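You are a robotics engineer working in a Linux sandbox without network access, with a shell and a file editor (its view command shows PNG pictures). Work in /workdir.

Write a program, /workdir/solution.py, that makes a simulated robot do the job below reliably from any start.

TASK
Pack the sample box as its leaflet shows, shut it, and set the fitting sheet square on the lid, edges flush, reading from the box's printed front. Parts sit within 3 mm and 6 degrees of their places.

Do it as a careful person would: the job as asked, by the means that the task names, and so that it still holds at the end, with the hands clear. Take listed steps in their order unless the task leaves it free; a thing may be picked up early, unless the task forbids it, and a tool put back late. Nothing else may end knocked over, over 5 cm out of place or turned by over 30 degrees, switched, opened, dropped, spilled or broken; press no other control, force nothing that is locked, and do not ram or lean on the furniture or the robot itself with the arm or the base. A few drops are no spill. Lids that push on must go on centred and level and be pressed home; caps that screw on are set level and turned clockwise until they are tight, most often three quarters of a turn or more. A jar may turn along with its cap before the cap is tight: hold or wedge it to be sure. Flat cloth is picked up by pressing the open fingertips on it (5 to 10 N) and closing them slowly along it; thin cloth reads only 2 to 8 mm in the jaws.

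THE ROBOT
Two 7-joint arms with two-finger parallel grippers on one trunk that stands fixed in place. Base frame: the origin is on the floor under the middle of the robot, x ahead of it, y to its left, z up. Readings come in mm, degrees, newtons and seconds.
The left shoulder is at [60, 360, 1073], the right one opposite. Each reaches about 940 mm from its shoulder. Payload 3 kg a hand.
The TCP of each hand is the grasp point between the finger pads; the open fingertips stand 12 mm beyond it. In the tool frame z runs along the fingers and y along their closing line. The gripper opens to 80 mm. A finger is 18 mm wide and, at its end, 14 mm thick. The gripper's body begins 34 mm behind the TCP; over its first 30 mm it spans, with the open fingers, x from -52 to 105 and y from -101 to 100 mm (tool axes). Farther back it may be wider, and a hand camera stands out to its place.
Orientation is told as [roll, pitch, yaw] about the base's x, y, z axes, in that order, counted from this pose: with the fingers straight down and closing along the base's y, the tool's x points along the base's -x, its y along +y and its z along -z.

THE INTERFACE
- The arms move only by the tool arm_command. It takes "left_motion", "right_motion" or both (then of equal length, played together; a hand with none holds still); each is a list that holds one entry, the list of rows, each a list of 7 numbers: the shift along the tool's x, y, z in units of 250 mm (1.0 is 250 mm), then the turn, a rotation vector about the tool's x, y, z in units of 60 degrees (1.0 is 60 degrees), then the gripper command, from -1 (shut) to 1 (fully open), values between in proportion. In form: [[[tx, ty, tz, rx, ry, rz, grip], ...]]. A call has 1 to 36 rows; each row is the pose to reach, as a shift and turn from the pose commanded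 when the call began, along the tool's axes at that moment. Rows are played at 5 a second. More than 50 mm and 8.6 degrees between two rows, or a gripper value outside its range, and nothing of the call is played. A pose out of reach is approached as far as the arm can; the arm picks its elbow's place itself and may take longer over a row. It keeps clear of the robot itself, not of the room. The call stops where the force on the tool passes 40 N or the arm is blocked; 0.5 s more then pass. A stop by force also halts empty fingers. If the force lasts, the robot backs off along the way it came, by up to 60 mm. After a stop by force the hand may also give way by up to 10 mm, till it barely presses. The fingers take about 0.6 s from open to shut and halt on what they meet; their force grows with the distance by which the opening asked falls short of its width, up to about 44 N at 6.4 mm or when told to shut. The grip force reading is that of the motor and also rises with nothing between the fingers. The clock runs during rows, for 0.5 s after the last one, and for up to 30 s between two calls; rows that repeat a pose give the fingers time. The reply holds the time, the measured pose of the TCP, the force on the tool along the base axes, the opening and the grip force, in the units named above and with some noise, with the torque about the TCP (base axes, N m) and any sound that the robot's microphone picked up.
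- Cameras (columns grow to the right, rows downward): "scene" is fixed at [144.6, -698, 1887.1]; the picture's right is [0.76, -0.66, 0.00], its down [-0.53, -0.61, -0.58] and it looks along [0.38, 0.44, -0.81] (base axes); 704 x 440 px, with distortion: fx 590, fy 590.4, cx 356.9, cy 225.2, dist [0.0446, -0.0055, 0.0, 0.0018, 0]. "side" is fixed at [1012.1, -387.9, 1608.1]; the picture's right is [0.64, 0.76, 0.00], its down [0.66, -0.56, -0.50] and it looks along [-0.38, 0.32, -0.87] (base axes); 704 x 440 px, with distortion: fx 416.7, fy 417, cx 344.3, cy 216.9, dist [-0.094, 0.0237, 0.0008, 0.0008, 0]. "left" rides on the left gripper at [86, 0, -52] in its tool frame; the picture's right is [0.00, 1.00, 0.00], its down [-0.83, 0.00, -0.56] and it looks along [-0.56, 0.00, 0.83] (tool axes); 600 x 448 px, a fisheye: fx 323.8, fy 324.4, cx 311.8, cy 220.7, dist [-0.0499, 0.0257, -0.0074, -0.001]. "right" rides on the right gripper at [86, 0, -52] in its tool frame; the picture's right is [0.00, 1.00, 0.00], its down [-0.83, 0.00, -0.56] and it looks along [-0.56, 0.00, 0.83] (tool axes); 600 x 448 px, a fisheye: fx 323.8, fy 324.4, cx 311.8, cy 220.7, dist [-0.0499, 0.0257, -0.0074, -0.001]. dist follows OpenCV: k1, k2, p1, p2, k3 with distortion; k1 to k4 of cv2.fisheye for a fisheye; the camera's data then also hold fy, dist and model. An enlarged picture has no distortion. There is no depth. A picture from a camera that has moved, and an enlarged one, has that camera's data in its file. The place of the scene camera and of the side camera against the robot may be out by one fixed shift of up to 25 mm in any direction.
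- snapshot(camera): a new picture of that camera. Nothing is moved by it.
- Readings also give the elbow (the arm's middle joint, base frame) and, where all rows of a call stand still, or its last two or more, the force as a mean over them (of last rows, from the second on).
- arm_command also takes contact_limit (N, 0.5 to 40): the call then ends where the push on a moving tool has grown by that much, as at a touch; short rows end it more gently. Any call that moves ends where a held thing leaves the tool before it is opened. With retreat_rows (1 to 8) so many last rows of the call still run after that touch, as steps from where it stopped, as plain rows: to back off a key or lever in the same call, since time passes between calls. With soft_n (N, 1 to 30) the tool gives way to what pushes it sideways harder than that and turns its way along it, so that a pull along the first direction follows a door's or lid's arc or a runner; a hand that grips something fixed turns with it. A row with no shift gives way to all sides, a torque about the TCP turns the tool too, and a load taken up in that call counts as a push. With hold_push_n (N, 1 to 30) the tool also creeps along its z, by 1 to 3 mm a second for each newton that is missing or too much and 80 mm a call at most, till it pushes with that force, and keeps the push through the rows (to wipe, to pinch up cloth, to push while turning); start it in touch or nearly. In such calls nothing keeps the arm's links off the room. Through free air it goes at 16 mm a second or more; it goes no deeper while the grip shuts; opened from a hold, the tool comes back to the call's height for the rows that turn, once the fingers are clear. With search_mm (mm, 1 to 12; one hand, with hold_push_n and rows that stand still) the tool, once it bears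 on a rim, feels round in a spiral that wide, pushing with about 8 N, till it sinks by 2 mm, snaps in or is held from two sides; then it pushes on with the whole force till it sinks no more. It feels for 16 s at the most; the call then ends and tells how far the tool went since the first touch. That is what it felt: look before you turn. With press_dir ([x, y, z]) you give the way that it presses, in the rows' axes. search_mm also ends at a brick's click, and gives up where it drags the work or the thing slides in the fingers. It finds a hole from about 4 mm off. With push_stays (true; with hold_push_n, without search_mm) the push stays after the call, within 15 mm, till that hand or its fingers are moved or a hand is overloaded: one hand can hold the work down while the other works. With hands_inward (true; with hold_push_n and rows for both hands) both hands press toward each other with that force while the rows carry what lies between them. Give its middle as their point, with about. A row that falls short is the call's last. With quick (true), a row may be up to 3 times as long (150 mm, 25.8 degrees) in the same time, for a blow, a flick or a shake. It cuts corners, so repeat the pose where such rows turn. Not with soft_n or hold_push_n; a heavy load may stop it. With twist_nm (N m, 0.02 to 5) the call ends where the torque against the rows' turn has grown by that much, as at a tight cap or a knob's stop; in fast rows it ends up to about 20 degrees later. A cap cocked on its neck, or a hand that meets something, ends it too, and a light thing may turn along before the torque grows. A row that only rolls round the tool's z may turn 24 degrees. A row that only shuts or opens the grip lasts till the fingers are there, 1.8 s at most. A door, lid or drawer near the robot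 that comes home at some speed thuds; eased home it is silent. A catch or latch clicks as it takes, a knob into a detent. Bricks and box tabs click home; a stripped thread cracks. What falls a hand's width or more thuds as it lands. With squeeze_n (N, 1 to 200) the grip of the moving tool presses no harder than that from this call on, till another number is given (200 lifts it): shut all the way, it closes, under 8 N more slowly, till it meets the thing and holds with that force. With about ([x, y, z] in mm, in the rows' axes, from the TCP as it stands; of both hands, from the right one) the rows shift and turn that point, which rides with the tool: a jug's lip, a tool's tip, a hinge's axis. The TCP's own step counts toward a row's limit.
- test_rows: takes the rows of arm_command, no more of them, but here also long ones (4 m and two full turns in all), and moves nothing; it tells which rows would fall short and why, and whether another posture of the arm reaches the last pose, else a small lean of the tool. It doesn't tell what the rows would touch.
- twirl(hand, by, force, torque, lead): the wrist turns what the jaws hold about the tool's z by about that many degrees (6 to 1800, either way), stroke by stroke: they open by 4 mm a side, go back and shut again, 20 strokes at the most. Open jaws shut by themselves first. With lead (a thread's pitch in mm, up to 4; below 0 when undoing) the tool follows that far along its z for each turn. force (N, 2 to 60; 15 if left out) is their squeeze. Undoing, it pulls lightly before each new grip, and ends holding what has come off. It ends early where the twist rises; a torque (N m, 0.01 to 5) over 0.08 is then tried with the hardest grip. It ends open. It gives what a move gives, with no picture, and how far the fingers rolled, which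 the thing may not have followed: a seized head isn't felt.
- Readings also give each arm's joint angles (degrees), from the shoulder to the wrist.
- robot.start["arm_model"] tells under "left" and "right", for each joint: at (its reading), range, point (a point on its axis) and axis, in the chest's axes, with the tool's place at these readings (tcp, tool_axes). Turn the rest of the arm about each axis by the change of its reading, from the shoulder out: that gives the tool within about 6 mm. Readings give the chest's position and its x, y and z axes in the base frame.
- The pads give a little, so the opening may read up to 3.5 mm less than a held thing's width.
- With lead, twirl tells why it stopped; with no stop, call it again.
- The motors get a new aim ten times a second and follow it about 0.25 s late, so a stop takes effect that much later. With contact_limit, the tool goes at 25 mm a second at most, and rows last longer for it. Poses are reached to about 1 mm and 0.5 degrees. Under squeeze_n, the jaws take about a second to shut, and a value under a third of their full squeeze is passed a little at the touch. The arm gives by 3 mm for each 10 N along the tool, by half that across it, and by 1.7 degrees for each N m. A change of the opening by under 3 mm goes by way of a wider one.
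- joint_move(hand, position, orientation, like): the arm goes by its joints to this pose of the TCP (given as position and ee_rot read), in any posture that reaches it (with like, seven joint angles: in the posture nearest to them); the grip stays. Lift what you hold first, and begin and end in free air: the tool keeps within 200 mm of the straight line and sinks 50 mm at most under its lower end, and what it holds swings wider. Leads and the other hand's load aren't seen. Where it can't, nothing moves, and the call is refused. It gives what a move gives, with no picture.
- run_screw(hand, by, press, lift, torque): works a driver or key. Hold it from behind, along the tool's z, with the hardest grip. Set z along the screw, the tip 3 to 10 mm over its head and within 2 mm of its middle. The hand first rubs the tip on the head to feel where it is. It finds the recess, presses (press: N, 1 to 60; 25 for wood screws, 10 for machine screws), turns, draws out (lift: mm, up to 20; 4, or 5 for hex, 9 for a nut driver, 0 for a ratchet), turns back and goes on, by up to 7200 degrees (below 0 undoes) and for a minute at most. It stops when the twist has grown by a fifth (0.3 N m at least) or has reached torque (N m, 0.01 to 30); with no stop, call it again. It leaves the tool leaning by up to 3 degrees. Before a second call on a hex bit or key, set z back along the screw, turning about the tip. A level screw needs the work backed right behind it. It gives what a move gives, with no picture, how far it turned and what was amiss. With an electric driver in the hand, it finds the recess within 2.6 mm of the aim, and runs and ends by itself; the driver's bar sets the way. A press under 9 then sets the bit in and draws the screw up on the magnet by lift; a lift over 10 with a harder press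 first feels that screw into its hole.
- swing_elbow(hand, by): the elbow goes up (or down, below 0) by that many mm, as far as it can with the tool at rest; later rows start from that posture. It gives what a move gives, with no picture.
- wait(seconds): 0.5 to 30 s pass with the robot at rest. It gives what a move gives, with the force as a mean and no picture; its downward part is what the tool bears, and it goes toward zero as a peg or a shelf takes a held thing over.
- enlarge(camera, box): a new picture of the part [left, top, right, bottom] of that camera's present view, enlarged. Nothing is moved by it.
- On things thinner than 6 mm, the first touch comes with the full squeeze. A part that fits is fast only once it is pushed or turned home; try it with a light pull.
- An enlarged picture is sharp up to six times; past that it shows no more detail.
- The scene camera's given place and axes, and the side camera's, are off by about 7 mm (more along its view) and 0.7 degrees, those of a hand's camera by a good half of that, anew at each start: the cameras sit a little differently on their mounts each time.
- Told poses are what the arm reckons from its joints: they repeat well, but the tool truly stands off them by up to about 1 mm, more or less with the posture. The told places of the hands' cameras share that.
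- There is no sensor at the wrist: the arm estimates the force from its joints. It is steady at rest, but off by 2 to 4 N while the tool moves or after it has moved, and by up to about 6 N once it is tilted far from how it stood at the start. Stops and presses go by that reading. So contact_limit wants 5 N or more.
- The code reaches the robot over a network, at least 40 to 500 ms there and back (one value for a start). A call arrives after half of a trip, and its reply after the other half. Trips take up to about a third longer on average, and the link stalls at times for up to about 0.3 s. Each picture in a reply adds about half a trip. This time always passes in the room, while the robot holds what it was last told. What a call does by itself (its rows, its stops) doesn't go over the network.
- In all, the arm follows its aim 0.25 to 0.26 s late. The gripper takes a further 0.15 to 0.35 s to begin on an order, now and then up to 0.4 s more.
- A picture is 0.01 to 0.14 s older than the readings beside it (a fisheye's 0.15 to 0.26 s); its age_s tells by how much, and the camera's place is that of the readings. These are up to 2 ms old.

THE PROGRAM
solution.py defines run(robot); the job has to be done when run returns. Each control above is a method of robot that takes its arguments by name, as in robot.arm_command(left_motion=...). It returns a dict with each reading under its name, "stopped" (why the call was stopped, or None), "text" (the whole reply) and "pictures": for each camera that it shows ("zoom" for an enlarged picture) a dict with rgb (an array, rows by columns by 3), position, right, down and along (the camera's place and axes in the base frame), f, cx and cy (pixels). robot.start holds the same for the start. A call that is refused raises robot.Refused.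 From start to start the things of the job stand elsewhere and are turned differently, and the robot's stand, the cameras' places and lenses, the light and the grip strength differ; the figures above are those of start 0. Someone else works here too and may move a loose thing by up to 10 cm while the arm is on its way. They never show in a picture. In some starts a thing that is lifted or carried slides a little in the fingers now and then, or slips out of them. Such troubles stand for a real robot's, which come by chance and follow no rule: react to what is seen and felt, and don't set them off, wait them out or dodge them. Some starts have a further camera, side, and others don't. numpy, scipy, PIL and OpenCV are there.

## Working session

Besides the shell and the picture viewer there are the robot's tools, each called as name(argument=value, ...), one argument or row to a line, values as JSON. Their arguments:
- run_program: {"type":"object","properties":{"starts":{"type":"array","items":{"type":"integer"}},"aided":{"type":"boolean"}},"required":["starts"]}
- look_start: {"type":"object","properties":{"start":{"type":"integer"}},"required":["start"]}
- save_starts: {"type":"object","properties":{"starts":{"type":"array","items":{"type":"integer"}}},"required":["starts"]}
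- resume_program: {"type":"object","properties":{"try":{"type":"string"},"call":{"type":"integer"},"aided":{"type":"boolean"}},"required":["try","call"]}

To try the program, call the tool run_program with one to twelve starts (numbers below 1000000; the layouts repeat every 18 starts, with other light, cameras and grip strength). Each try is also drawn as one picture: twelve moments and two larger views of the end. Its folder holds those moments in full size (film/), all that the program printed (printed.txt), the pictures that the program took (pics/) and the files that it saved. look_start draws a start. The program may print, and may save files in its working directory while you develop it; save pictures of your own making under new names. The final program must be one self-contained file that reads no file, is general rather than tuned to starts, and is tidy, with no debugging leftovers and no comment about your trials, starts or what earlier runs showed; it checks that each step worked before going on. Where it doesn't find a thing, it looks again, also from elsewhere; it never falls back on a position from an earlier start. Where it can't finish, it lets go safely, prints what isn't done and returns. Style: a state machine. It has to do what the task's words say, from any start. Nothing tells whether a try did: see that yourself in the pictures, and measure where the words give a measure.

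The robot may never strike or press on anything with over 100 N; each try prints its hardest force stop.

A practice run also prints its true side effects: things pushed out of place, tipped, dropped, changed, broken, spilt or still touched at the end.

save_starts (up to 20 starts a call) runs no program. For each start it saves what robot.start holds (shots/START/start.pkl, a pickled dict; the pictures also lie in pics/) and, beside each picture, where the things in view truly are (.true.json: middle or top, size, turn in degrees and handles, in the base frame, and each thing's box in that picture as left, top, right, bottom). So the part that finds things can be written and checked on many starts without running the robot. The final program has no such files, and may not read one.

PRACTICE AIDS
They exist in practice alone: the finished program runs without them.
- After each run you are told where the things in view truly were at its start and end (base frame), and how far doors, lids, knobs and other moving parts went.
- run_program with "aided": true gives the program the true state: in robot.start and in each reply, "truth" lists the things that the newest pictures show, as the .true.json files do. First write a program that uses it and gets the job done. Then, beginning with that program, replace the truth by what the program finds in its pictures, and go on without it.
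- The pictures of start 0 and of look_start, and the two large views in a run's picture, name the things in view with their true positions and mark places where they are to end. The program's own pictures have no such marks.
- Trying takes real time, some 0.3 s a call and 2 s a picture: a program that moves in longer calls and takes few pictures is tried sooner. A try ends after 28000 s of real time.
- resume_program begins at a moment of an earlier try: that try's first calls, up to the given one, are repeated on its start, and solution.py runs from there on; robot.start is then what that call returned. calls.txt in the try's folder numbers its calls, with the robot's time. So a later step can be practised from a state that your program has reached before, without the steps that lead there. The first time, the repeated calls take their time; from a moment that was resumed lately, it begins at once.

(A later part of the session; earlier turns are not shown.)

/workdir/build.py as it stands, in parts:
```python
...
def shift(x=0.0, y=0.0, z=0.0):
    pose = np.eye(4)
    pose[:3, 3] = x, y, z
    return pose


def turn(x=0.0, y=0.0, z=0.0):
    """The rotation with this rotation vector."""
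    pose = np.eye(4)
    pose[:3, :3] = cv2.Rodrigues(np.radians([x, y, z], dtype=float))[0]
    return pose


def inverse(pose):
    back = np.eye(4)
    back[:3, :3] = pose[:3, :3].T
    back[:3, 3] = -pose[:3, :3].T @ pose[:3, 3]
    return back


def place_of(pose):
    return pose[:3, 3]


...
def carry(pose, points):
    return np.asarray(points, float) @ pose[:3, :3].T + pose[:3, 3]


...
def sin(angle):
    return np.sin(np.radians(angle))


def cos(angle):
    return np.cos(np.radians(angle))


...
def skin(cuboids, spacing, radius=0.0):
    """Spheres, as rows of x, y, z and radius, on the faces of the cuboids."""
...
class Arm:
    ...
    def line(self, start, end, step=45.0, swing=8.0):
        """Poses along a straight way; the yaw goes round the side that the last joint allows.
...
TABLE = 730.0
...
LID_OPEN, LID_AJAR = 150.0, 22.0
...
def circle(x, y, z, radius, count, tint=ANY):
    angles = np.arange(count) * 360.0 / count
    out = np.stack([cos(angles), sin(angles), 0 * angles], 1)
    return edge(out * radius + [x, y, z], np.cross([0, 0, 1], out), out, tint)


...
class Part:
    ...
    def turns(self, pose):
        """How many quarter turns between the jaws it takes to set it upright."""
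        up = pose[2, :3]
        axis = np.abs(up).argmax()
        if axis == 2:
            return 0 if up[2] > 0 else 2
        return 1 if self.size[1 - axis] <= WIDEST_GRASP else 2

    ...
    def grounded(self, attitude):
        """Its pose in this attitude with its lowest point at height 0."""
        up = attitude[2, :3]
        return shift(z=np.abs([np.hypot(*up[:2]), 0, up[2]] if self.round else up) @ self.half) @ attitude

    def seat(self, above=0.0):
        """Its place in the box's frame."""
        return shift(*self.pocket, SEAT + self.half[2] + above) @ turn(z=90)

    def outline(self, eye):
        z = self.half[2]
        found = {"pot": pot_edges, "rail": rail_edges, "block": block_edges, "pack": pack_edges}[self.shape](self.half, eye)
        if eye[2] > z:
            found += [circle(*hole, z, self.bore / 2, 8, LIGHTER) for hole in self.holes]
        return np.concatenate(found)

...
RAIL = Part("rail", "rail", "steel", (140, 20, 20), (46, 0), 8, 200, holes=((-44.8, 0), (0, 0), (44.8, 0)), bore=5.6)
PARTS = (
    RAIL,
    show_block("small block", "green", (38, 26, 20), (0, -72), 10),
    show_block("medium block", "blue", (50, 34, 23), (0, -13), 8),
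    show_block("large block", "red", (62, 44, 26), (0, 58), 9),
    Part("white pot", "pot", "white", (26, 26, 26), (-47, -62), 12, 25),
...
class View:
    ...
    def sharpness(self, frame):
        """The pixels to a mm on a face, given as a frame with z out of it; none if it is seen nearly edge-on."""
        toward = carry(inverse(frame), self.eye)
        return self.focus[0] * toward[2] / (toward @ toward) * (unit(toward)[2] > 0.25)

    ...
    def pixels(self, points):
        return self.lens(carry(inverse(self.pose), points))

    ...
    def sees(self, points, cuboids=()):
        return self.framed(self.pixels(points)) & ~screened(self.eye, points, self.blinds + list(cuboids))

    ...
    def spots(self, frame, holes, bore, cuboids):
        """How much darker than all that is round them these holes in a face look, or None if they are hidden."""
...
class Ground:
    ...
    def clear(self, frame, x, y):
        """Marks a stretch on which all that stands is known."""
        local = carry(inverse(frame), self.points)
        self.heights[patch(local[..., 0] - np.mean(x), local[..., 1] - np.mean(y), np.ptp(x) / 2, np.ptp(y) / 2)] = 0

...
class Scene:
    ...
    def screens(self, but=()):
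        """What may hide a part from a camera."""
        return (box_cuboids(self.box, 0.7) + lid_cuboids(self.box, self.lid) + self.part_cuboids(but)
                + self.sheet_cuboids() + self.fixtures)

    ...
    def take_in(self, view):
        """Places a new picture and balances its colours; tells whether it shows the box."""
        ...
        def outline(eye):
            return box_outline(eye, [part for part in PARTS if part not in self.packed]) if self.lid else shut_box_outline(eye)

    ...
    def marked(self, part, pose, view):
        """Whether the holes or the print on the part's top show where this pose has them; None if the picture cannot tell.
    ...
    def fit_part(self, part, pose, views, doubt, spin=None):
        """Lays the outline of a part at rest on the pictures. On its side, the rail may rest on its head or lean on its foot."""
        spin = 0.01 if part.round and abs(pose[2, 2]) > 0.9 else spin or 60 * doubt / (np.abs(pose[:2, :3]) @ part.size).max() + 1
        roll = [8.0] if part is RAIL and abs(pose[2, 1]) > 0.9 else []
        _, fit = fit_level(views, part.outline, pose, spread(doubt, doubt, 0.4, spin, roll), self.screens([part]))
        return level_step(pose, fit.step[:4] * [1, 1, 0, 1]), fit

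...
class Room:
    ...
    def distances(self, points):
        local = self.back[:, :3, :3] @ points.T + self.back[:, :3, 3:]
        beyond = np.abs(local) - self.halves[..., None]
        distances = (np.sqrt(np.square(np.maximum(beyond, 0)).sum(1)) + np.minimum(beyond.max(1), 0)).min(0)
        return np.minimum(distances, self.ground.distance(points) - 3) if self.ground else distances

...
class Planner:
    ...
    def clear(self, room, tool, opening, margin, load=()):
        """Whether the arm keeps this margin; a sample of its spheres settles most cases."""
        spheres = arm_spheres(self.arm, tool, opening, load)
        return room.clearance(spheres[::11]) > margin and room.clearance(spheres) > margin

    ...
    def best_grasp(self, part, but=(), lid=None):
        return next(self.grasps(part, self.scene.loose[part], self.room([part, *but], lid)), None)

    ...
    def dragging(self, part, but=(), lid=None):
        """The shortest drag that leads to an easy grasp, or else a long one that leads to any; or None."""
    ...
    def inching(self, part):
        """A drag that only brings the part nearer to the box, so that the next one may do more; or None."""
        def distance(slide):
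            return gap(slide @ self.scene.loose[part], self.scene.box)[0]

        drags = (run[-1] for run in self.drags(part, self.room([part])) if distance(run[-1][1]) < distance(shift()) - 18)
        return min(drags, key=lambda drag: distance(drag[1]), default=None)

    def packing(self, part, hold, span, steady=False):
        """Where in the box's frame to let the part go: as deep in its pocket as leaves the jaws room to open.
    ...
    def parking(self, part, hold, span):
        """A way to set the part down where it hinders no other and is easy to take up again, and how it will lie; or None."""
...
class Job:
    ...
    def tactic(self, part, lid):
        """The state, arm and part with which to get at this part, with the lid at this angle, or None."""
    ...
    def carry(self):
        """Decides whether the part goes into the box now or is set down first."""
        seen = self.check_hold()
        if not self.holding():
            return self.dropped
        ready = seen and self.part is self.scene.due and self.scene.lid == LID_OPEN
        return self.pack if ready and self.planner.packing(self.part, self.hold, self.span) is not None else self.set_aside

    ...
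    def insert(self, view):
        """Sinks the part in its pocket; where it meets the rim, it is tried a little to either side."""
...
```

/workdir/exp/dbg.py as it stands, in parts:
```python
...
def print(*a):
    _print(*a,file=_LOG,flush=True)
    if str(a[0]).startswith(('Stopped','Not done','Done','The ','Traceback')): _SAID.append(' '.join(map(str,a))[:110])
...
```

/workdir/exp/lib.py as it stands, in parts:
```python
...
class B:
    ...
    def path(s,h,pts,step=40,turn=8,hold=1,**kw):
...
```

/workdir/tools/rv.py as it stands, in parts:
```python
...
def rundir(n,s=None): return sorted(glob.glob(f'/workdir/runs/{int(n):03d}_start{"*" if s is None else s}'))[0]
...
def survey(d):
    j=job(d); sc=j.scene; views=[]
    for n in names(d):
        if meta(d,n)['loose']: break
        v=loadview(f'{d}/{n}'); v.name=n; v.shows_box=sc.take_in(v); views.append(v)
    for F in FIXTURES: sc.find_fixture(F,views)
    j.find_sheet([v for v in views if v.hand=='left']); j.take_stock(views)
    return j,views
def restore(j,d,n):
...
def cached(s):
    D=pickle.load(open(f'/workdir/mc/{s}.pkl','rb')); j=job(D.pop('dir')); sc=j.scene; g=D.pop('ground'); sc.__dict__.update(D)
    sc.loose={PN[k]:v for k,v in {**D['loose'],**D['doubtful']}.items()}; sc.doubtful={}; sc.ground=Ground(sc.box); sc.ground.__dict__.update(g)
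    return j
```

```bash
cd /workdir; cat > tools/mc_tumble.py <<'EOF'
import sys,time; sys.path.insert(0,'/workdir/tools')
from rv import *
# usage: parity seed part-index…   follows the whole chain of regrips for a tumbled part
def chain(j,part):
    sc=j.scene; out=''
    for step in range(9):
        for p in j.planners.values(): p.verdicts.clear()
        sc.lid=LID_OPEN; t=j.tactic(part,LID_OPEN)
        if t is None:
            t=j.tactic(part,LID_AJAR); sc.lid=LID_AJAR; out+='L'
        if t is None:
            sc.lid=LID_OPEN; r=j.planners[j.right].inching(part)
            if r is None: return out+'X'
            sc.loose[part]=r[1]@sc.loose[part]; out+='i'; continue
        st,arm,p=t; pl=j.planners[arm]
        if st.__name__=='drag':
            sc.loose[p]=pl.dragging(p)[1]@sc.loose[p]; out+='d'; continue
        g=pl.best_grasp(p); del sc.loose[p]; arm.pose=g.stand_off
        if p is part and sc.lid==LID_OPEN and pl.packing(p,g.hold,g.span) is not None: return out+'.'
        r=pl.parking(p,g.hold,g.span)
        if r is None: return out+'P'
        sc.loose[p]=r[1]; out+=('o' if p is not part else str(p.turns(r[1])))+("'" if arm.name=='left' else '')
    return out+'?'
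if __name__=='__main__':
  par,seed=int(sys.argv[1]),int(sys.argv[2]); res=[]
  for s in range(par,18,2):
    j=cached(s); sc=j.scene; base=dict(sc.loose); line=[]
    for a in (j.left,j.right): a.can_follow=lambda s: True
    for k in map(int,sys.argv[3:]):
        part=PARTS[k]
        if part not in base: continue
        sc.packed={p:p.seat() for p in PARTS[:k]}; rng=np.random.default_rng(seed*1000+s*10+k)
        for _ in range(200):
            far,way,yaw=rng.uniform(0,80),rng.uniform(0,360),rng.uniform(0,360)
            rests=[r for r in part.rests[1:] if not(part is RAIL and abs(r[2,0])>.5)]; rest=rests[rng.integers(len(rests))]
            if part.round and rng.random()<.5: rest=part.rests[2]
            pose=shift(*(place_of(base[part])[:2]+[far*cos(way),far*sin(way)]),TABLE)@turn(z=yaw)@part.grounded(rest)
            sc.lid=LID_OPEN; sc.loose={p:q for p,q in base.items() if p not in PARTS[:k]}; sc.loose[part]=pose
            room=j.planners[j.right].room([part]); body=skin([(pose,part.half)],8)[:,:3]
            if room.distances(body).min()>3 and body[:,0].min()>440: break
        t0=time.time(); c=chain(j,part); res.append((s,k,pose,c,time.time()-t0)); line.append(f'{k}:{c}')
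    print(s,*line,flush=True)
    pickle.dump(res,open(f'/tmp/mt{par}_{seed}.pkl','wb'))
EOF
cp build.py /tmp/build_c14.py; (OMP_NUM_THREADS=1 python tools/mc_tumble.py 0 1 0 1 2 3 4 5 6 > /tmp/mt0.log 2>&1 &); (OMP_NUM_THREADS=1 python tools/mc_tumble.py 1 1 0 1 2 3 4 5 6 > /tmp/mt1.log 2>&1 &); sleep 240; cat /tmp/mt0.log /tmp/mt1.log
```

```text
0 0:210. 1:10. 2:L10. 3:0. 4:0. 5:0. 6:10.
2 0:d10. 1:210. 2:10. 3:0. 4:0. 5:0. 6:10.
4 0:10. 1:0. 2:0. 3:10. 4:10. 5:10. 6:d0.
6 0:10. 1:210. 3:0. 4:0. 5:10. 6:0.
8 0:210. 1:0. 2:10. 3:0. 4:10. 5:10. 6:10.
10 0:10. 1:10. 2:0. 3:10. 4:10. 5:10. 6:10.
1 0:2100. 1:0. 2:10. 3:L10. 4:10. 5:0. 6:0.
3 0:10. 2:0. 3:10. 4:0. 5:0. 6:0.
5 0:10. 1:L10. 2:10. 3:0. 4:0. 5:10. 6:10.
7 0:210. 1:10. 2:10. 3:L0. 4:10. 5:10. 6:0.
9 0:210. 1:L10. 2:10. 3:10. 4:10. 5:0. 6:0.
11 0:110. 1:10. 2:0. 3:10. 4:10. 5:210. 6:10.
13 0:210. 1:0. 2:0. 3:0. 4:10. 5:0. 6:LdL10.
```

run_program(
  starts=[216,217,218,219,220,221,222,223,224],
  aided=true,
)

```text
start 216: the program ran to its end; ended at 1313 s after 338 calls; force stops 0; side effects: none; picture: runs/059_start216/film.png
truly, at the start (base frame, mm): white sample box middle [624.0, -48.0, 759.0], turned -92.0 degrees; sample rail middle [833.0, -325.0, 740.0], turned 9.0 degrees; large show block middle [724.0, -248.0, 743.0], turned -82.0 degrees; medium show block middle [773.0, -163.0, 741.0], turned -173.0 degrees; small show block middle [485.0, -372.0, 740.0], turned 119.0 degrees; yellow grease pot middle [659.0, -205.0, 744.0], turned -100.0 degrees; white cap pot middle [721.0, -343.0, 743.0], turned -163.0 degrees; orange seal pack middle [568.0, -279.0, 742.0], turned -103.0 degrees; fitting sheet middle [582.0, 154.0, 765.0], turned 1.0 degrees; blue camera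 head middle [572.0, -438.0, 779.0], turned -90.0 degrees; green magnet head middle [634.0, -438.0, 781.0], turned -90.0 degrees; sheet rest middle [582.0, 154.0, 747.0], turned -83.0 degrees; sample box lid middle [770.0, -53.0, 827.0], turned to 150.0 degrees (shut 0.0, open 150.0); red probe head middle [696.0, -438.0, 775.0], turned -90.0 degrees; tool block middle [665.0, -438.0, 763.0], turned -90.0 degrees; dock post middle [645.0, -528.0, 775.0], turned -94.0 degrees
truly, at the end (base frame, mm): white sample box middle [624.0, -48.0, 759.0], turned -92.0 degrees; sample rail middle [494.0, -296.0, 800.0], turned -104.0 degrees; large show block middle [724.0, -248.0, 743.0], turned -82.0 degrees; medium show block middle [773.0, -163.0, 741.0], turned -173.0 degrees; small show block middle [485.0, -372.0, 740.0], turned 119.0 degrees; yellow grease pot middle [659.0, -205.0, 744.0], turned -100.0 degrees; white cap pot middle [721.0, -343.0, 743.0], turned -163.0 degrees; orange seal pack middle [568.0, -279.0, 742.0], turned -103.0 degrees; fitting sheet middle [582.0, 154.0, 765.0], turned 1.0 degrees; blue camera head middle [572.0, -438.0, 779.0], turned -90.0 degrees; green magnet head middle [634.0, -438.0, 781.0], turned -90.0 degrees; red probe head middle [696.0, -438.0, 775.0], turned -90.0 degrees; dock post middle [645.0, -528.0, 775.0], turned -94.0 degrees; tool block middle [665.0, -438.0, 763.0], turned -90.0 degrees
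truly, parts that move: sample box lid turns from 0 (shut) to 150 (open) degrees: 150 at the start, 150 to 150 on the way, 150 at the end
The rail slipped out of the fingers. | Stopped: could not pick up the rail | Not done: pack the rail, pack the small block, pack the medium block, pack the large block, pack the white pot

start 217: the program ran to its end; ended at 572 s after 331 calls; force stops 0; side effects: none; picture: runs/059_start217/film.png
truly, at the start (base frame, mm): white sample box middle [684.0, 89.0, 759.0], turned -100.0 degrees; sample rail middle [829.0, -166.0, 740.0], turned 175.0 degrees; large show block middle [767.0, -83.0, 743.0], turned 97.0 degrees; medium show block middle [537.0, -218.0, 741.0], turned -39.0 degrees; small show block middle [673.0, -137.0, 740.0], turned 61.0 degrees; yellow grease pot middle [536.0, -56.0, 744.0], turned 30.0 degrees; white cap pot middle [843.0, -217.0, 743.0], turned 149.0 degrees; orange seal pack middle [620.0, -106.0, 742.0], turned -91.0 degrees; fitting sheet middle [708.0, 332.0, 765.0], turned 11.0 degrees; blue camera head middle [622.0, -288.0, 779.0], turned -90.0 degrees; green magnet head middle [684.0, -288.0, 781.0], turned -90.0 degrees; sheet rest middle [708.0, 332.0, 747.0], turned -73.0 degrees; sample box lid middle [828.0, 64.0, 827.0], turned to 150.0 degrees (shut 0.0, open 150.0); red probe head middle [746.0, -288.0, 775.0], turned -90.0 degrees; tool block middle [715.0, -288.0, 763.0], turned -90.0 degrees; dock post middle [695.0, -378.0, 775.0], turned -94.0 degrees
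truly, at the end (base frame, mm): white sample box middle [684.0, 84.0, 759.0], turned -99.0 degrees; sample rail middle [732.0, 76.0, 764.0], turned -99.0 degrees; large show block middle [694.0, 140.0, 767.0], turned 81.0 degrees; medium show block middle [682.0, 72.0, 765.0], turned 81.0 degrees; small show block middle [673.0, 12.0, 764.0], turned 81.0 degrees; yellow grease pot middle [647.0, 153.0, 768.0], turned 120.0 degrees; white cap pot middle [627.0, 31.0, 767.0], turned -150.0 degrees; orange seal pack middle [636.0, 92.0, 766.0], turned 81.0 degrees; fitting sheet middle [685.0, 83.0, 791.0], turned -99.0 degrees; blue camera head middle [622.0, -288.0, 779.0], turned -90.0 degrees; green magnet head middle [684.0, -288.0, 781.0], turned -90.0 degrees; dock post middle [695.0, -378.0, 775.0], turned -94.0 degrees; dock beam middle [610.0, -598.0, 747.0], turned -90.0 degrees
truly, parts that move: sample box lid turns from 0 (shut) to 150 (open) degrees: 150 at the start, -0 to 150 on the way, -0 at the end
Done.

start 218: the program ran to its end; ended at 481 s after 301 calls; force stops 0; side effects: none; picture: runs/059_start218/film.png
truly, at the start (base frame, mm): white sample box middle [643.0, -8.0, 759.0], turned -98.0 degrees; sample rail middle [800.0, -215.0, 740.0], turned -48.0 degrees; large show block middle [669.0, -236.0, 743.0], turned -90.0 degrees; medium show block middle [574.0, -249.0, 741.0], turned 75.0 degrees; small show block middle [673.0, -314.0, 740.0], turned -111.0 degrees; yellow grease pot middle [486.0, 23.0, 744.0], turned 130.0 degrees; white cap pot middle [467.0, -138.0, 743.0], turned -177.0 degrees; orange seal pack middle [563.0, -176.0, 742.0], turned -110.0 degrees; fitting sheet middle [708.0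, 239.0, 765.0], turned -26.0 degrees; blue camera head middle [572.0, -388.0, 779.0], turned -90.0 degrees; sample box lid middle [788.0, -28.0, 827.0], turned to 150.0 degrees (shut 0.0, open 150.0); green magnet head middle [634.0, -388.0, 781.0], turned -90.0 degrees; sheet rest middle [708.0, 239.0, 747.0], turned -110.0 degrees; red probe head middle [696.0, -388.0, 775.0], turned -90.0 degrees; tool block middle [665.0, -388.0, 763.0], turned -90.0 degrees; dock post middle [645.0, -478.0, 775.0], turned -94.0 degrees
truly, at the end (base frame, mm): white sample box middle [646.0, -9.0, 759.0], turned -98.0 degrees; sample rail middle [691.0, -16.0, 764.0], turned -97.0 degrees; large show block middle [654.0, 49.0, 767.0], turned -98.0 degrees; medium show block middle [644.0, -23.0, 765.0], turned -98.0 degrees; small show block middle [636.0, -80.0, 764.0], turned 82.0 degrees; yellow grease pot middle [609.0, 58.0, 768.0], turned -141.0 degrees; white cap pot middle [591.0, -64.0, 767.0], turned -72.0 degrees; orange seal pack middle [597.0, -3.0, 766.0], turned 82.0 degrees; fitting sheet middle [647.0, -10.0, 791.0], turned -98.0 degrees; blue camera head middle [572.0, -388.0, 779.0], turned -90.0 degrees; green magnet head middle [634.0, -388.0, 781.0], turned -90.0 degrees; dock post middle [645.0, -478.0, 775.0], turned -94.0 degrees; red probe head middle [696.0, -388.0, 775.0], turned -90.0 degrees; tool block middle [665.0, -388.0, 763.0], turned -90.0 degrees
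truly, parts that move: sample box lid turns from 0 (shut) to 150 (open) degrees: 150 at the start, -0 to 150 on the way, -0 at the end
Done.

start 219: the program ran to its end; ended at 584 s after 340 calls; force stops 0; side effects: none; picture: runs/059_start219/film.png
truly, at the start (base frame, mm): white sample box middle [579.0, -33.0, 759.0], turned -92.0 degrees; sample rail middle [772.0, -231.0, 740.0], turned -19.0 degrees; large show block middle [655.0, -207.0, 743.0], turned -68.0 degrees; medium show block middle [628.0, -340.0, 741.0], turned 100.0 degrees; small show block middle [767.0, 10.0, 740.0], turned 89.0 degrees; yellow grease pot middle [482.0, -233.0, 744.0], turned -100.0 degrees; white cap pot middle [507.0, -377.0, 743.0], turned 55.0 degrees; orange seal pack middle [557.0, -210.0, 742.0], turned -161.0 degrees; fitting sheet middle [750.0, 175.0, 765.0], turned -3.0 degrees; sheet rest middle [750.0, 175.0, 747.0], turned -87.0 degrees; blue camera head middle [572.0, -438.0, 779.0], turned -90.0 degrees; sample box lid middle [725.0, -38.0, 827.0], turned to 150.0 degrees (shut 0.0, open 150.0); green magnet head middle [634.0, -438.0, 781.0], turned -90.0 degrees; red probe head middle [696.0, -438.0, 775.0], turned -90.0 degrees; tool block middle [665.0, -438.0, 763.0], turned -90.0 degrees; dock post middle [645.0, -528.0, 775.0], turned -94.0 degrees
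truly, at the end (base frame, mm): white sample box middle [584.0, -35.0, 759.0], turned -92.0 degrees; sample rail middle [630.0, -37.0, 764.0], turned 88.0 degrees; large show block middle [586.0, 23.0, 767.0], turned -92.0 degrees; medium show block middle [583.0, -49.0, 765.0], turned -92.0 degrees; small show block middle [582.0, -107.0, 764.0], turned 88.0 degrees; yellow grease pot middle [538.0, 28.0, 768.0], turned 19.0 degrees; white cap pot middle [534.0, -95.0, 767.0], turned -125.0 degrees; orange seal pack middle [535.0, -34.0, 766.0], turned -92.0 degrees; fitting sheet middle [584.0, -35.0, 791.0], turned -92.0 degrees; blue camera head middle [572.0, -438.0, 779.0], turned -90.0 degrees; green magnet head middle [634.0, -438.0, 781.0], turned -90.0 degrees; red probe head middle [696.0, -438.0, 775.0], turned -90.0 degrees; dock post middle [645.0, -528.0, 775.0], turned -94.0 degrees; tool block middle [665.0, -438.0, 763.0], turned -90.0 degrees
truly, parts that move: sample box lid turns from 0 (shut) to 150 (open) degrees: 150 at the start, -0 to 150 on the way, -0 at the end
Done.

start 220: the program ran to its end; ended at 565 s after 315 calls; force stops 0; side effects: none; picture: runs/059_start220/film.png
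truly, at the start (base frame, mm): white sample box middle [585.0, -50.0, 759.0], turned -93.0 degrees; sample rail middle [812.0, -141.0, 740.0], turned -111.0 degrees; large show block middle [708.0, -214.0, 743.0], turned -62.0 degrees; medium show block middle [492.0, -217.0, 741.0], turned 134.0 degrees; small show block middle [809.0, -305.0, 740.0], turned -28.0 degrees; yellow grease pot middle [652.0, -363.0, 744.0], turned 39.0 degrees; white cap pot middle [657.0, -304.0, 743.0], turned -178.0 degrees; orange seal pack middle [563.0, -263.0, 742.0], turned -98.0 degrees; fitting sheet middle [660.0, 163.0, 765.0], turned 5.0 degrees; sheet rest middle [660.0, 163.0, 747.0], turned -79.0 degrees; sample box lid middle [731.0, -56.0, 827.0], turned to 150.0 degrees (shut 0.0, open 150.0); blue camera head middle [572.0, -438.0, 779.0], turned -90.0 degrees; green magnet head middle [634.0, -438.0, 781.0], turned -90.0 degrees; red probe head middle [696.0, -438.0, 775.0], turned -90.0 degrees; tool block middle [665.0, -438.0, 763.0], turned -90.0 degrees; yellow nozzle head middle [758.0, -438.0, 776.0], turned -90.0 degrees
truly, at the end (base frame, mm): white sample box middle [588.0, -50.0, 759.0], turned -93.0 degrees; sample rail middle [635.0, -51.0, 764.0], turned -93.0 degrees; large show block middle [591.0, 8.0, 767.0], turned -93.0 degrees; medium show block middle [587.0, -63.0, 765.0], turned 87.0 degrees; small show block middle [585.0, -121.0, 764.0], turned 88.0 degrees; yellow grease pot middle [544.0, 15.0, 768.0], turned -51.0 degrees; white cap pot middle [537.0, -108.0, 767.0], turned -59.0 degrees; orange seal pack middle [538.0, -47.0, 766.0], turned 87.0 degrees; fitting sheet middle [589.0, -50.0, 791.0], turned -93.0 degrees; blue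 camera head middle [572.0, -438.0, 779.0], turned -90.0 degrees; green magnet head middle [634.0, -438.0, 781.0], turned -90.0 degrees; red probe head middle [696.0, -438.0, 775.0], turned -90.0 degrees; dock post middle [645.0, -528.0, 775.0], turned -94.0 degrees; tool block middle [665.0, -438.0, 763.0], turned -90.0 degrees
truly, parts that move: sample box lid turns from 0 (shut) to 150 (open) degrees: 150 at the start, -0 to 150 on the way, -0 at the end
Done.

start 221: the program ran to its end; ended at 619 s after 374 calls; force stops 0; side effects: none; picture: runs/059_start221/film.png
truly, at the start (base frame, mm): white sample box middle [594.0, -115.0, 759.0], turned -87.0 degrees; sample rail middle [746.0, -264.0, 740.0], turned -101.0 degrees; large show block middle [523.0, -403.0, 743.0], turned 91.0 degrees; medium show block middle [656.0, -305.0, 741.0], turned -19.0 degrees; small show block middle [835.0, -162.0, 740.0], turned -90.0 degrees; yellow grease pot middle [839.0, -401.0, 744.0], turned 160.0 degrees; white cap pot middle [513.0, -329.0, 743.0], turned 43.0 degrees; orange seal pack middle [586.0, -296.0, 742.0], turned -74.0 degrees; fitting sheet middle [617.0, 108.0, 765.0], turned -5.0 degrees; blue camera head middle [572.0, -488.0, 779.0], turned -90.0 degrees; green magnet head middle [634.0, -488.0, 781.0], turned -90.0 degrees; red probe head middle [696.0, -488.0, 775.0], turned -90.0 degrees; tool block middle [665.0, -488.0, 763.0], turned -90.0 degrees; sheet rest middle [617.0, 108.0, 747.0], turned -89.0 degrees; dock post middle [645.0, -578.0, 775.0], turned -94.0 degrees; sample box lid middle [740.0, -108.0, 827.0], turned to 150.0 degrees (shut 0.0, open 150.0)
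truly, at the end (base frame, mm): white sample box middle [599.0, -116.0, 759.0], turned -88.0 degrees; sample rail middle [645.0, -115.0, 764.0], turned -88.0 degrees; large show block middle [598.0, -59.0, 767.0], turned -88.0 degrees; medium show block middle [600.0, -129.0, 765.0], turned 92.0 degrees; small show block middle [602.0, -189.0, 764.0], turned -87.0 degrees; yellow grease pot middle [550.0, -56.0, 768.0], turned -36.0 degrees; white cap pot middle [555.0, -180.0, 767.0], turned 177.0 degrees; orange seal pack middle [550.0, -118.0, 766.0], turned 92.0 degrees; fitting sheet middle [599.0, -118.0, 791.0], turned -88.0 degrees; blue camera head middle [572.0, -488.0, 779.0], turned -90.0 degrees; green magnet head middle [634.0, -488.0, 781.0], turned -90.0 degrees; red probe head middle [696.0, -488.0, 775.0], turned -90.0 degrees; tool block middle [665.0, -488.0, 763.0], turned -90.0 degrees; green block pack middle [585.0, 586.0, 748.0], turned -4.0 degrees; dock post middle [645.0, -578.0, 775.0], turned -94.0 degrees
truly, parts that move: sample box lid turns from 0 (shut) to 150 (open) degrees: 150 at the start, -0 to 150 on the way, -0 at the end
The small block slipped out of the fingers. | The large block slipped out of the fingers. | Done.

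start 222: the program ran to its end; ended at 576 s after 324 calls; force stops 0; side effects: none; picture: runs/059_start222/film.png
truly, at the start (base frame, mm): white sample box middle [621.0, -54.0, 759.0], turned -91.0 degrees; sample rail middle [830.0, -331.0, 740.0], turned -44.0 degrees; large show block middle [637.0, -219.0, 743.0], turned 55.0 degrees; medium show block middle [777.0, -99.0, 741.0], turned -148.0 degrees; small show block middle [680.0, -318.0, 740.0], turned -113.0 degrees; yellow grease pot middle [484.0, -215.0, 744.0], turned 28.0 degrees; white cap pot middle [487.0, -339.0, 743.0], turned 72.0 degrees; orange seal pack middle [484.0, -138.0, 742.0], turned -115.0 degrees; fitting sheet middle [600.0, 154.0, 765.0], turned 1.0 degrees; blue camera head middle [572.0, -438.0, 779.0], turned -90.0 degrees; green magnet head middle [634.0, -438.0, 781.0], turned -90.0 degrees; red probe head middle [696.0, -438.0, 775.0], turned -90.0 degrees; tool block middle [665.0, -438.0, 763.0], turned -90.0 degrees; yellow nozzle head middle [758.0, -438.0, 776.0], turned -90.0 degrees; dock post middle [645.0, -528.0, 775.0], turned -94.0 degrees; sheet rest middle [600.0, 154.0, 747.0], turned -83.0 degrees
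truly, at the end (base frame, mm): white sample box middle [625.0, -60.0, 759.0], turned -91.0 degrees; sample rail middle [671.0, -60.0, 764.0], turned -91.0 degrees; large show block middle [625.0, -2.0, 767.0], turned 89.0 degrees; small show block middle [624.0, -133.0, 764.0], turned -91.0 degrees; yellow grease pot middle [578.0, 3.0, 768.0], turned 148.0 degrees; white cap pot middle [576.0, -121.0, 767.0], turned 175.0 degrees; orange seal pack middle [576.0, -59.0, 766.0], turned 89.0 degrees; fitting sheet middle [626.0, -60.0, 791.0], turned -91.0 degrees; blue camera head middle [572.0, -438.0, 779.0], turned -90.0 degrees; green magnet head middle [634.0, -438.0, 781.0], turned -90.0 degrees; red probe head middle [696.0, -438.0, 775.0], turned -90.0 degrees; dock post middle [645.0, -528.0, 775.0], turned -94.0 degrees; tool block middle [665.0, -438.0, 763.0], turned -90.0 degrees
truly, parts that move: sample box lid turns from 0 (shut) to 150 (open) degrees: 150 at the start, -0 to 150 on the way, -0 at the end
Done.

start 223: the program ran to its end; ended at 531 s after 315 calls; force stops 0; side effects: none; picture: runs/059_start223/film.png
truly, at the start (base frame, mm): white sample box middle [576.0, -79.0, 759.0], turned -88.0 degrees; sample rail middle [842.0, -341.0, 740.0], turned -137.0 degrees; large show block middle [758.0, -136.0, 743.0], turned 132.0 degrees; medium show block middle [497.0, -338.0, 741.0], turned 147.0 degrees; small show block middle [730.0, -273.0, 740.0], turned -91.0 degrees; yellow grease pot middle [647.0, -291.0, 744.0], turned 23.0 degrees; white cap pot middle [570.0, -375.0, 743.0], turned 40.0 degrees; orange seal pack middle [524.0, -247.0, 742.0], turned 21.0 degrees; fitting sheet middle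 [726.0, 159.0, 765.0], turned -6.0 degrees; blue camera head middle [572.0, -438.0, 779.0], turned -90.0 degrees; green magnet head middle [634.0, -438.0, 781.0], turned -90.0 degrees; red probe head middle [696.0, -438.0, 775.0], turned -90.0 degrees; tool block middle [665.0, -438.0, 763.0], turned -90.0 degrees; dock post middle [645.0, -528.0, 775.0], turned -94.0 degrees; yellow nozzle head middle [758.0, -438.0, 776.0], turned -90.0 degrees; dock post middle [745.0, -528.0, 775.0], turned -85.0 degrees
truly, at the end (base frame, mm): white sample box middle [579.0, -79.0, 759.0], turned -89.0 degrees; sample rail middle [624.0, -78.0, 764.0], turned -88.0 degrees; medium show block middle [580.0, -92.0, 765.0], turned -89.0 degrees; small show block middle [581.0, -152.0, 764.0], turned -89.0 degrees; yellow grease pot middle [530.0, -19.0, 768.0], turned 157.0 degrees; white cap pot middle [532.0, -142.0, 767.0], turned -50.0 degrees; orange seal pack middle [529.0, -81.0, 766.0], turned 91.0 degrees; fitting sheet middle [580.0, -80.0, 791.0], turned -89.0 degrees; blue camera head middle [572.0, -438.0, 779.0], turned -90.0 degrees; green magnet head middle [634.0, -438.0, 781.0], turned -90.0 degrees; red probe head middle [696.0, -438.0, 775.0], turned -90.0 degrees; dock post middle [645.0, -528.0, 775.0], turned -94.0 degrees; tool block middle [665.0, -438.0, 763.0], turned -90.0 degrees
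truly, parts that move: sample box lid turns from 0 (shut) to 150 (open) degrees: 150 at the start, -0 to 150 on the way, -0 at the end
Done.

start 224: the program ran to its end; ended at 477 s after 277 calls; force stops 0; side effects: none; picture: runs/059_start224/film.png
truly, at the start (base frame, mm): white sample box middle [621.0, -32.0, 759.0], turned -83.0 degrees; sample rail middle [794.0, -274.0, 740.0], turned 100.0 degrees; large show block middle [716.0, -212.0, 743.0], turned -67.0 degrees; medium show block middle [510.0, -344.0, 741.0], turned 4.0 degrees; small show block middle [621.0, -208.0, 740.0], turned 87.0 degrees; yellow grease pot middle [496.0, -194.0, 744.0], turned -152.0 degrees; white cap pot middle [637.0, -328.0, 743.0], turned 80.0 degrees; orange seal pack middle [569.0, -259.0, 742.0], turned 96.0 degrees; fitting sheet middle [659.0, 192.0, 765.0], turned 5.0 degrees; sample box lid middle [766.0, -13.0, 827.0], turned to 150.0 degrees (shut 0.0, open 150.0); sheet rest middle [659.0, 192.0, 747.0], turned -79.0 degrees; blue camera head middle [572.0, -438.0, 779.0], turned -90.0 degrees; green magnet head middle [634.0, -438.0, 781.0], turned -90.0 degrees; red probe head middle [696.0, -438.0, 775.0], turned -90.0 degrees; tool block middle [665.0, -438.0, 763.0], turned -90.0 degrees; dock post middle [645.0, -528.0, 775.0], turned -94.0 degrees
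truly, at the end (base frame, mm): white sample box middle [624.0, -32.0, 759.0], turned -83.0 degrees; sample rail middle [671.0, -26.0, 764.0], turned 97.0 degrees; large show block middle [617.0, 25.0, 767.0], turned -83.0 degrees; medium show block middle [626.0, -45.0, 765.0], turned -83.0 degrees; small show block middle [634.0, -103.0, 764.0], turned 97.0 degrees; yellow grease pot middle [569.0, 23.0, 768.0], turned -25.0 degrees; white cap pot middle [585.0, -99.0, 767.0], turned -26.0 degrees; orange seal pack middle [576.0, -39.0, 766.0], turned -83.0 degrees; fitting sheet middle [624.0, -33.0, 791.0], turned -83.0 degrees; blue camera head middle [572.0, -438.0, 779.0], turned -90.0 degrees; green magnet head middle [634.0, -438.0, 781.0], turned -90.0 degrees; red probe head middle [696.0, -438.0, 775.0], turned -90.0 degrees; dock post middle [645.0, -528.0, 775.0], turned -94.0 degrees; tool block middle [665.0, -438.0, 763.0], turned -90.0 degrees
truly, parts that move: sample box lid turns from 0 (shut) to 150 (open) degrees: 150 at the start, -0 to 150 on the way, -0 at the end
Done.
```

```bash
cat /tmp/mt0.log /tmp/mt1.log | grep -E "X|P|\?|Error"; wc -l /tmp/mt0.log /tmp/mt1.log; cd /workdir; (OMP_NUM_THREADS=1 sh -c 'for s in 2 3 4; do python tools/mc_tumble.py 0 $s 0 1 2 3 4 5 6; done' > /tmp/mt0b.log 2>&1 &); (OMP_NUM_THREADS=1 sh -c 'for s in 2 3 4; do python tools/mc_tumble.py 1 $s 0 1 2 3 4 5 6; done' > /tmp/mt1b.log 2>&1 &)
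```

```text
  9 /tmp/mt0.log
  9 /tmp/mt1.log
 18 total
```

```bash
cd /workdir; grep -n "" runs/059_start216/log.txt | sed -n 12,130p | grep -v "no box" | cut -c1-190
```

```text
12:#22 t=42 pick rail r
13:   elbow [-23.0, -36.2, 14.7, 147.7, 9.5, 68.0, -14.7]
15:#27 t=62 close_on  8 [-0.  0.  0.] jaws 36.0 out [0. 0. 1.]
16:   grip 19.8
18:   v035 held w 19.8 d [-1.14  0.23 -0.51] [-0.02 -0.17  0.04] 
19:#35 t=74 pack rail r
20:  #36 STOP in row 13 (right hand): the held thing left the tool; the commanded
21:  #36 heard thud
22:  #36 short right [214.34  47.32] joints [-5.2, 40.4, 23.3, 84.2, -22.2, 58.1, -16.4] F [-0.2, 0.3, 2.4] w 0.0
23:#36 t=78 withdraw 
24:#36 t=78 dropped 
25:The rail slipped out of the fingers.
26:   doubt rail [ 766. -209.  740.] truth ([811.0, -281.0, 740.0], 16.0, 79)
27:#37 t=80 examine 
29:   settle rail [ 812. -281.  740.] z [-0.28  0.96 -0.  ] turns 2 truth ([811.0, -281.0, 740.0], 16.0, 79)
30:#50 t=130 pick rail r
32:#53 t=164 close_on  16 [-0. -0. -0.] jaws 36.00000000000001 out [0. 0. 1.]
33:   grip 20.1
35:   v061 held w 20.1 d [-1.05 -0.13  2.18] [ 0.03 -0.93 -0.06] 
36:#61 t=175 set_aside rail r
37:   parking [-135. -195.   10.] [-74.55 -60.35  60.35] (np.float64(75.98168173110989), array([0.03, 0.93, 0.  ]))
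39:   v064 held w 20.1 d [ 0.97 -0.76 -1.67] [-5.69  1.03 -0.  ] 
40:#64 t=181 set_aside rail r
41:   parking [-135. -195.   10.] [-74.73 -60.01  60.01] (np.float64(75.57087270063113), array([-5.67, -0.1 , -0.  ]))
43:   v067 held w 20.1 d [ 0.03  0.01 -0.13] [0.03 0.05 0.04] 
44:  #68 STOP in row 13 (right hand): the force on the tool changed by as much as
45:  #68 short right [1.02 0.23] joints [-8.4, 27.1, 15.5, 143.1, -58.8, 10.2, -12.7] F [-1.8, -0.1, -1.9] w 19.8
46:   doubt rail [ 482. -238.  740.] truth ([483.0, -237.0, 740.0], 76.0, 90)
47:#71 t=193 examine 
48:   settle rail [ 483. -238.  740.] z [-0.97  0.25 -0.  ] turns 2 truth ([483.0, -237.0, 740.0], 76.0, 90)
49:#84 t=243 pick rail r
51:#87 t=275 close_on  76 [-0. 24.  0.] jaws 36.0 out [0. 0. 1.]
52:   grip 19.8
54:   v095 held w 19.8 d [0.41 0.05 0.3 ] [ 0.03 -0.22 -0.07] 
55:#95 t=286 set_aside rail r
56:   elbow [7.5, 24.2, 18.1, 130.4, -35.4, 48.6, -21.9]
57:   parking [-120.   -255.     70.03] [ 60.34 -74.56  60.34] (np.float64(165.89999999999998), array([  0.1 , -65.78,   0.  ]))
59:   v099 held w 19.8 d [0.02 0.07 0.15] [ 0.01 -0.16 -0.02] 
60:   doubt rail [ 495. -298.  800.] truth ([494.0, -296.0, 800.0], -104.0, 90)
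61:#103 t=304 examine 
63:   settle rail [ 494. -296.  800.] z [-0.24 -0.97  0.  ] turns 1 truth ([494.0, -296.0, 800.0], -104.0, 90)
64:#116 t=351 pick rail r
65:   doubt rail [ 494. -296.  800.] truth ([494.0, -296.0, 800.0], -104.0, 90)
66:#119 t=377 examine 
68:   settle rail [ 494. -297.  800.] z [-0.24 -0.97  0.  ] turns 1 truth ([494.0, -296.0, 800.0], -104.0, 90)
69:#132 t=424 pick rail r
70:   elbow [-69.5, -11.5, 83.2, 148.3, 18.9, 34.6, 79.2]
71:   doubt rail [ 494. -297.  800.] truth ([494.0, -296.0, 800.0], -104.0, 90)
72:#136 t=451 examine 
74:   settle rail [ 495. -297.  800.] z [-0.24 -0.97 -0.  ] turns 1 truth ([494.0, -296.0, 800.0], -104.0, 90)
75:#149 t=497 pick rail r
76:   elbow [-66.0, -7.6, 79.1, 148.6, 11.9, 33.3, 84.7]
77:   doubt rail [ 495. -297.  800.] truth ([494.0, -296.0, 800.0], -104.0, 90)
78:#153 t=525 examine 
80:   settle rail [ 494. -297.  800.] z [-0.24 -0.97  0.  ] turns 1 truth ([494.0, -296.0, 800.0], -104.0, 90)
81:#166 t=572 pick rail r
82:   elbow [-70.0, -12.2, 84.0, 148.4, 20.4, 34.5, 78.4]
83:   doubt rail [ 494. -297.  800.] truth ([494.0, -296.0, 800.0], -104.0, 90)
84:#170 t=599 examine 
86:   settle rail [ 495. -297.  800.] z [-0.24 -0.97  0.  ] turns 1 truth ([494.0, -296.0, 800.0], -104.0, 90)
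87:#183 t=646 pick rail r
88:   elbow [-67.4, -9.8, 80.9, 148.8, 16.0, 33.6, 81.2]
89:   doubt rail [ 495. -297.  800.] truth ([494.0, -296.0, 800.0], -104.0, 90)
90:#187 t=673 examine 
92:   settle rail [ 495. -297.  800.] z [-0.24 -0.97 -0.  ] turns 1 truth ([494.0, -296.0, 800.0], -104.0, 90)
93:#200 t=717 pick rail r
94:   elbow [-63.2, -6.5, 76.0, 148.9, 10.2, 32.9, 85.8]
95:   doubt rail [ 495. -297.  800.] truth ([494.0, -296.0, 800.0], -104.0, 90)
96:#204 t=743 examine 
98:   settle rail [ 495. -296.  800.] z [-0.24 -0.97  0.  ] turns 1 truth ([494.0, -296.0, 800.0], -104.0, 90)
99:#217 t=790 pick rail r
100:   elbow [-70.4, -11.3, 84.2, 148.0, 18.3, 35.0, 79.8]
101:   doubt rail [ 495. -296.  800.] truth ([494.0, -296.0, 800.0], -104.0, 90)
102:#221 t=817 examine 
104:   settle rail [ 494. -297.  800.] z [-0.24 -0.97  0.  ] turns 1 truth ([494.0, -296.0, 800.0], -104.0, 90)
105:#234 t=862 pick rail r
106:   elbow [-68.0, -9.7, 81.6, 148.7, 15.4, 33.5, 82.2]
107:   doubt rail [ 494. -297.  800.] truth ([494.0, -296.0, 800.0], -104.0, 90)
108:#238 t=887 examine 
110:   settle rail [ 495. -297.  800.] z [-0.23 -0.97  0.  ] turns 1 truth ([494.0, -296.0, 800.0], -104.0, 90)
111:#251 t=933 pick rail r
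112:   elbow [-71.5, -13.9, 85.6, 148.0, 23.1, 35.3, 76.3]
113:   doubt rail [ 495. -297.  800.] truth ([494.0, -296.0, 800.0], -104.0, 90)
114:#255 t=958 examine 
116:   settle rail [ 495. -297.  800.] z [-0.24 -0.97  0.  ] turns 1 truth ([494.0, -296.0, 800.0], -104.0, 90)
117:#268 t=1003 pick rail r
118:   elbow [-70.3, -11.6, 84.1, 148.2, 19.3, 34.6, 78.7]
119:   doubt rail [ 495. -297.  800.] truth ([494.0, -296.0, 800.0], -104.0, 90)
120:#272 t=1028 examine 
122:   settle rail [ 495. -297.  800.] z [-0.24 -0.97 -0.  ] turns 1 truth ([494.0, -296.0, 800.0], -104.0, 90)
123:#285 t=1074 pick rail r
124:   elbow [-65.1, -7.3, 78.0, 148.7, 12.3, 33.3, 83.8]
125:   doubt rail [ 495. -297.  800.] truth ([494.0, -296.0, 800.0], -104.0, 90)
126:#289 t=1100 examine 
128:   settle rail [ 495. -297.  800.] z [-0.23 -0.97 -0.  ] turns 1 truth ([494.0, -296.0, 800.0], -104.0, 90)
129:#302 t=1146 pick rail r
130:   elbow [-68.1, -10.5, 81.7, 148.6, 17.2, 34.0, 80.4]
```

View /workdir/runs/059_start216/film.png

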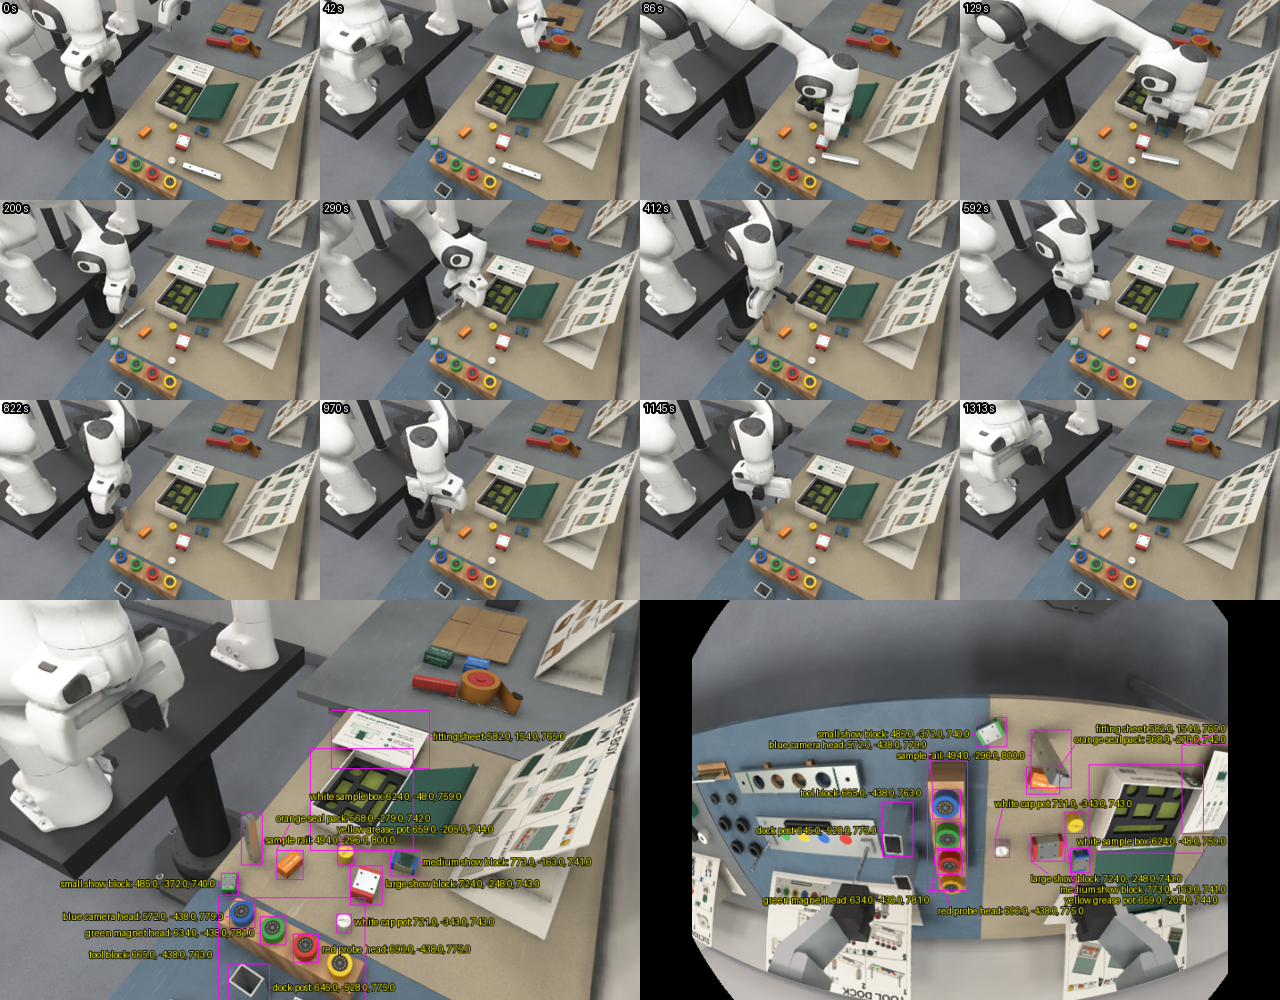

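```bash
cd /workdir; cat > /tmp/t5.py <<'EOF'
import sys; sys.path.insert(0,'/workdir/tools')
from rv import *
d=rundir(59,216); j,views=survey(d); sc=j.scene; ims=[]
for n in ('v119','v136','v153'):
    v,m=restore(j,d,n); sc.take_in(v); pose=sc.loose[RAIL]
    p2,fit=sc.fit_part(RAIL,pose,[v],2.5); print(n,fit.step,fit.samples,fit.matched,sc.marked(RAIL,p2,v),'eye',carry(inverse(pose),v.eye))
    top=p2@shift(z=10) if carry(inverse(pose),v.eye)[2]>0 else p2@turn(x=180)@shift(z=10); print(v.sharpness(top),v.spots(top,RAIL.holes,RAIL.bore,sc.screens([RAIL])))
    im=cv2.resize(np.uint8(v.rgb[:,150:450,::-1]),None,fx=1.6,fy=1.6,interpolation=cv2.INTER_CUBIC)
    e=carry(p2,RAIL.outline(carry(inverse(p2),v.eye))[:,0])
    for p,ok in zip(v.pixels(e),v.sees(e,sc.screens([RAIL]))): cv2.circle(im,tuple(np.int32((p-[150,0]+.5)*1.6)),1,(0,0,255) if ok else (255,0,0),-1)
    ims.append(im)
cv2.imwrite('/tmp/a.png',np.hstack(ims))
EOF
rm -f /tmp/a.png; python /tmp/t5.py
```

```text
v119 [-0.45  0.2  -0.46 -0.58] 48 40 False eye [41.43 -0.68 82.35]
3.3664839777219955 0.09593713
v136 [-0.43  0.85 -0.32 -1.56] 46 36 False eye [42.43  0.51 82.51]
3.308650808115204 -0.05202937
v153 [-0.29  0.81 -0.43 -2.97] 48 39 False eye [-42.04   0.66  82.73]
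3.3110407051976165 -0.072918534
```

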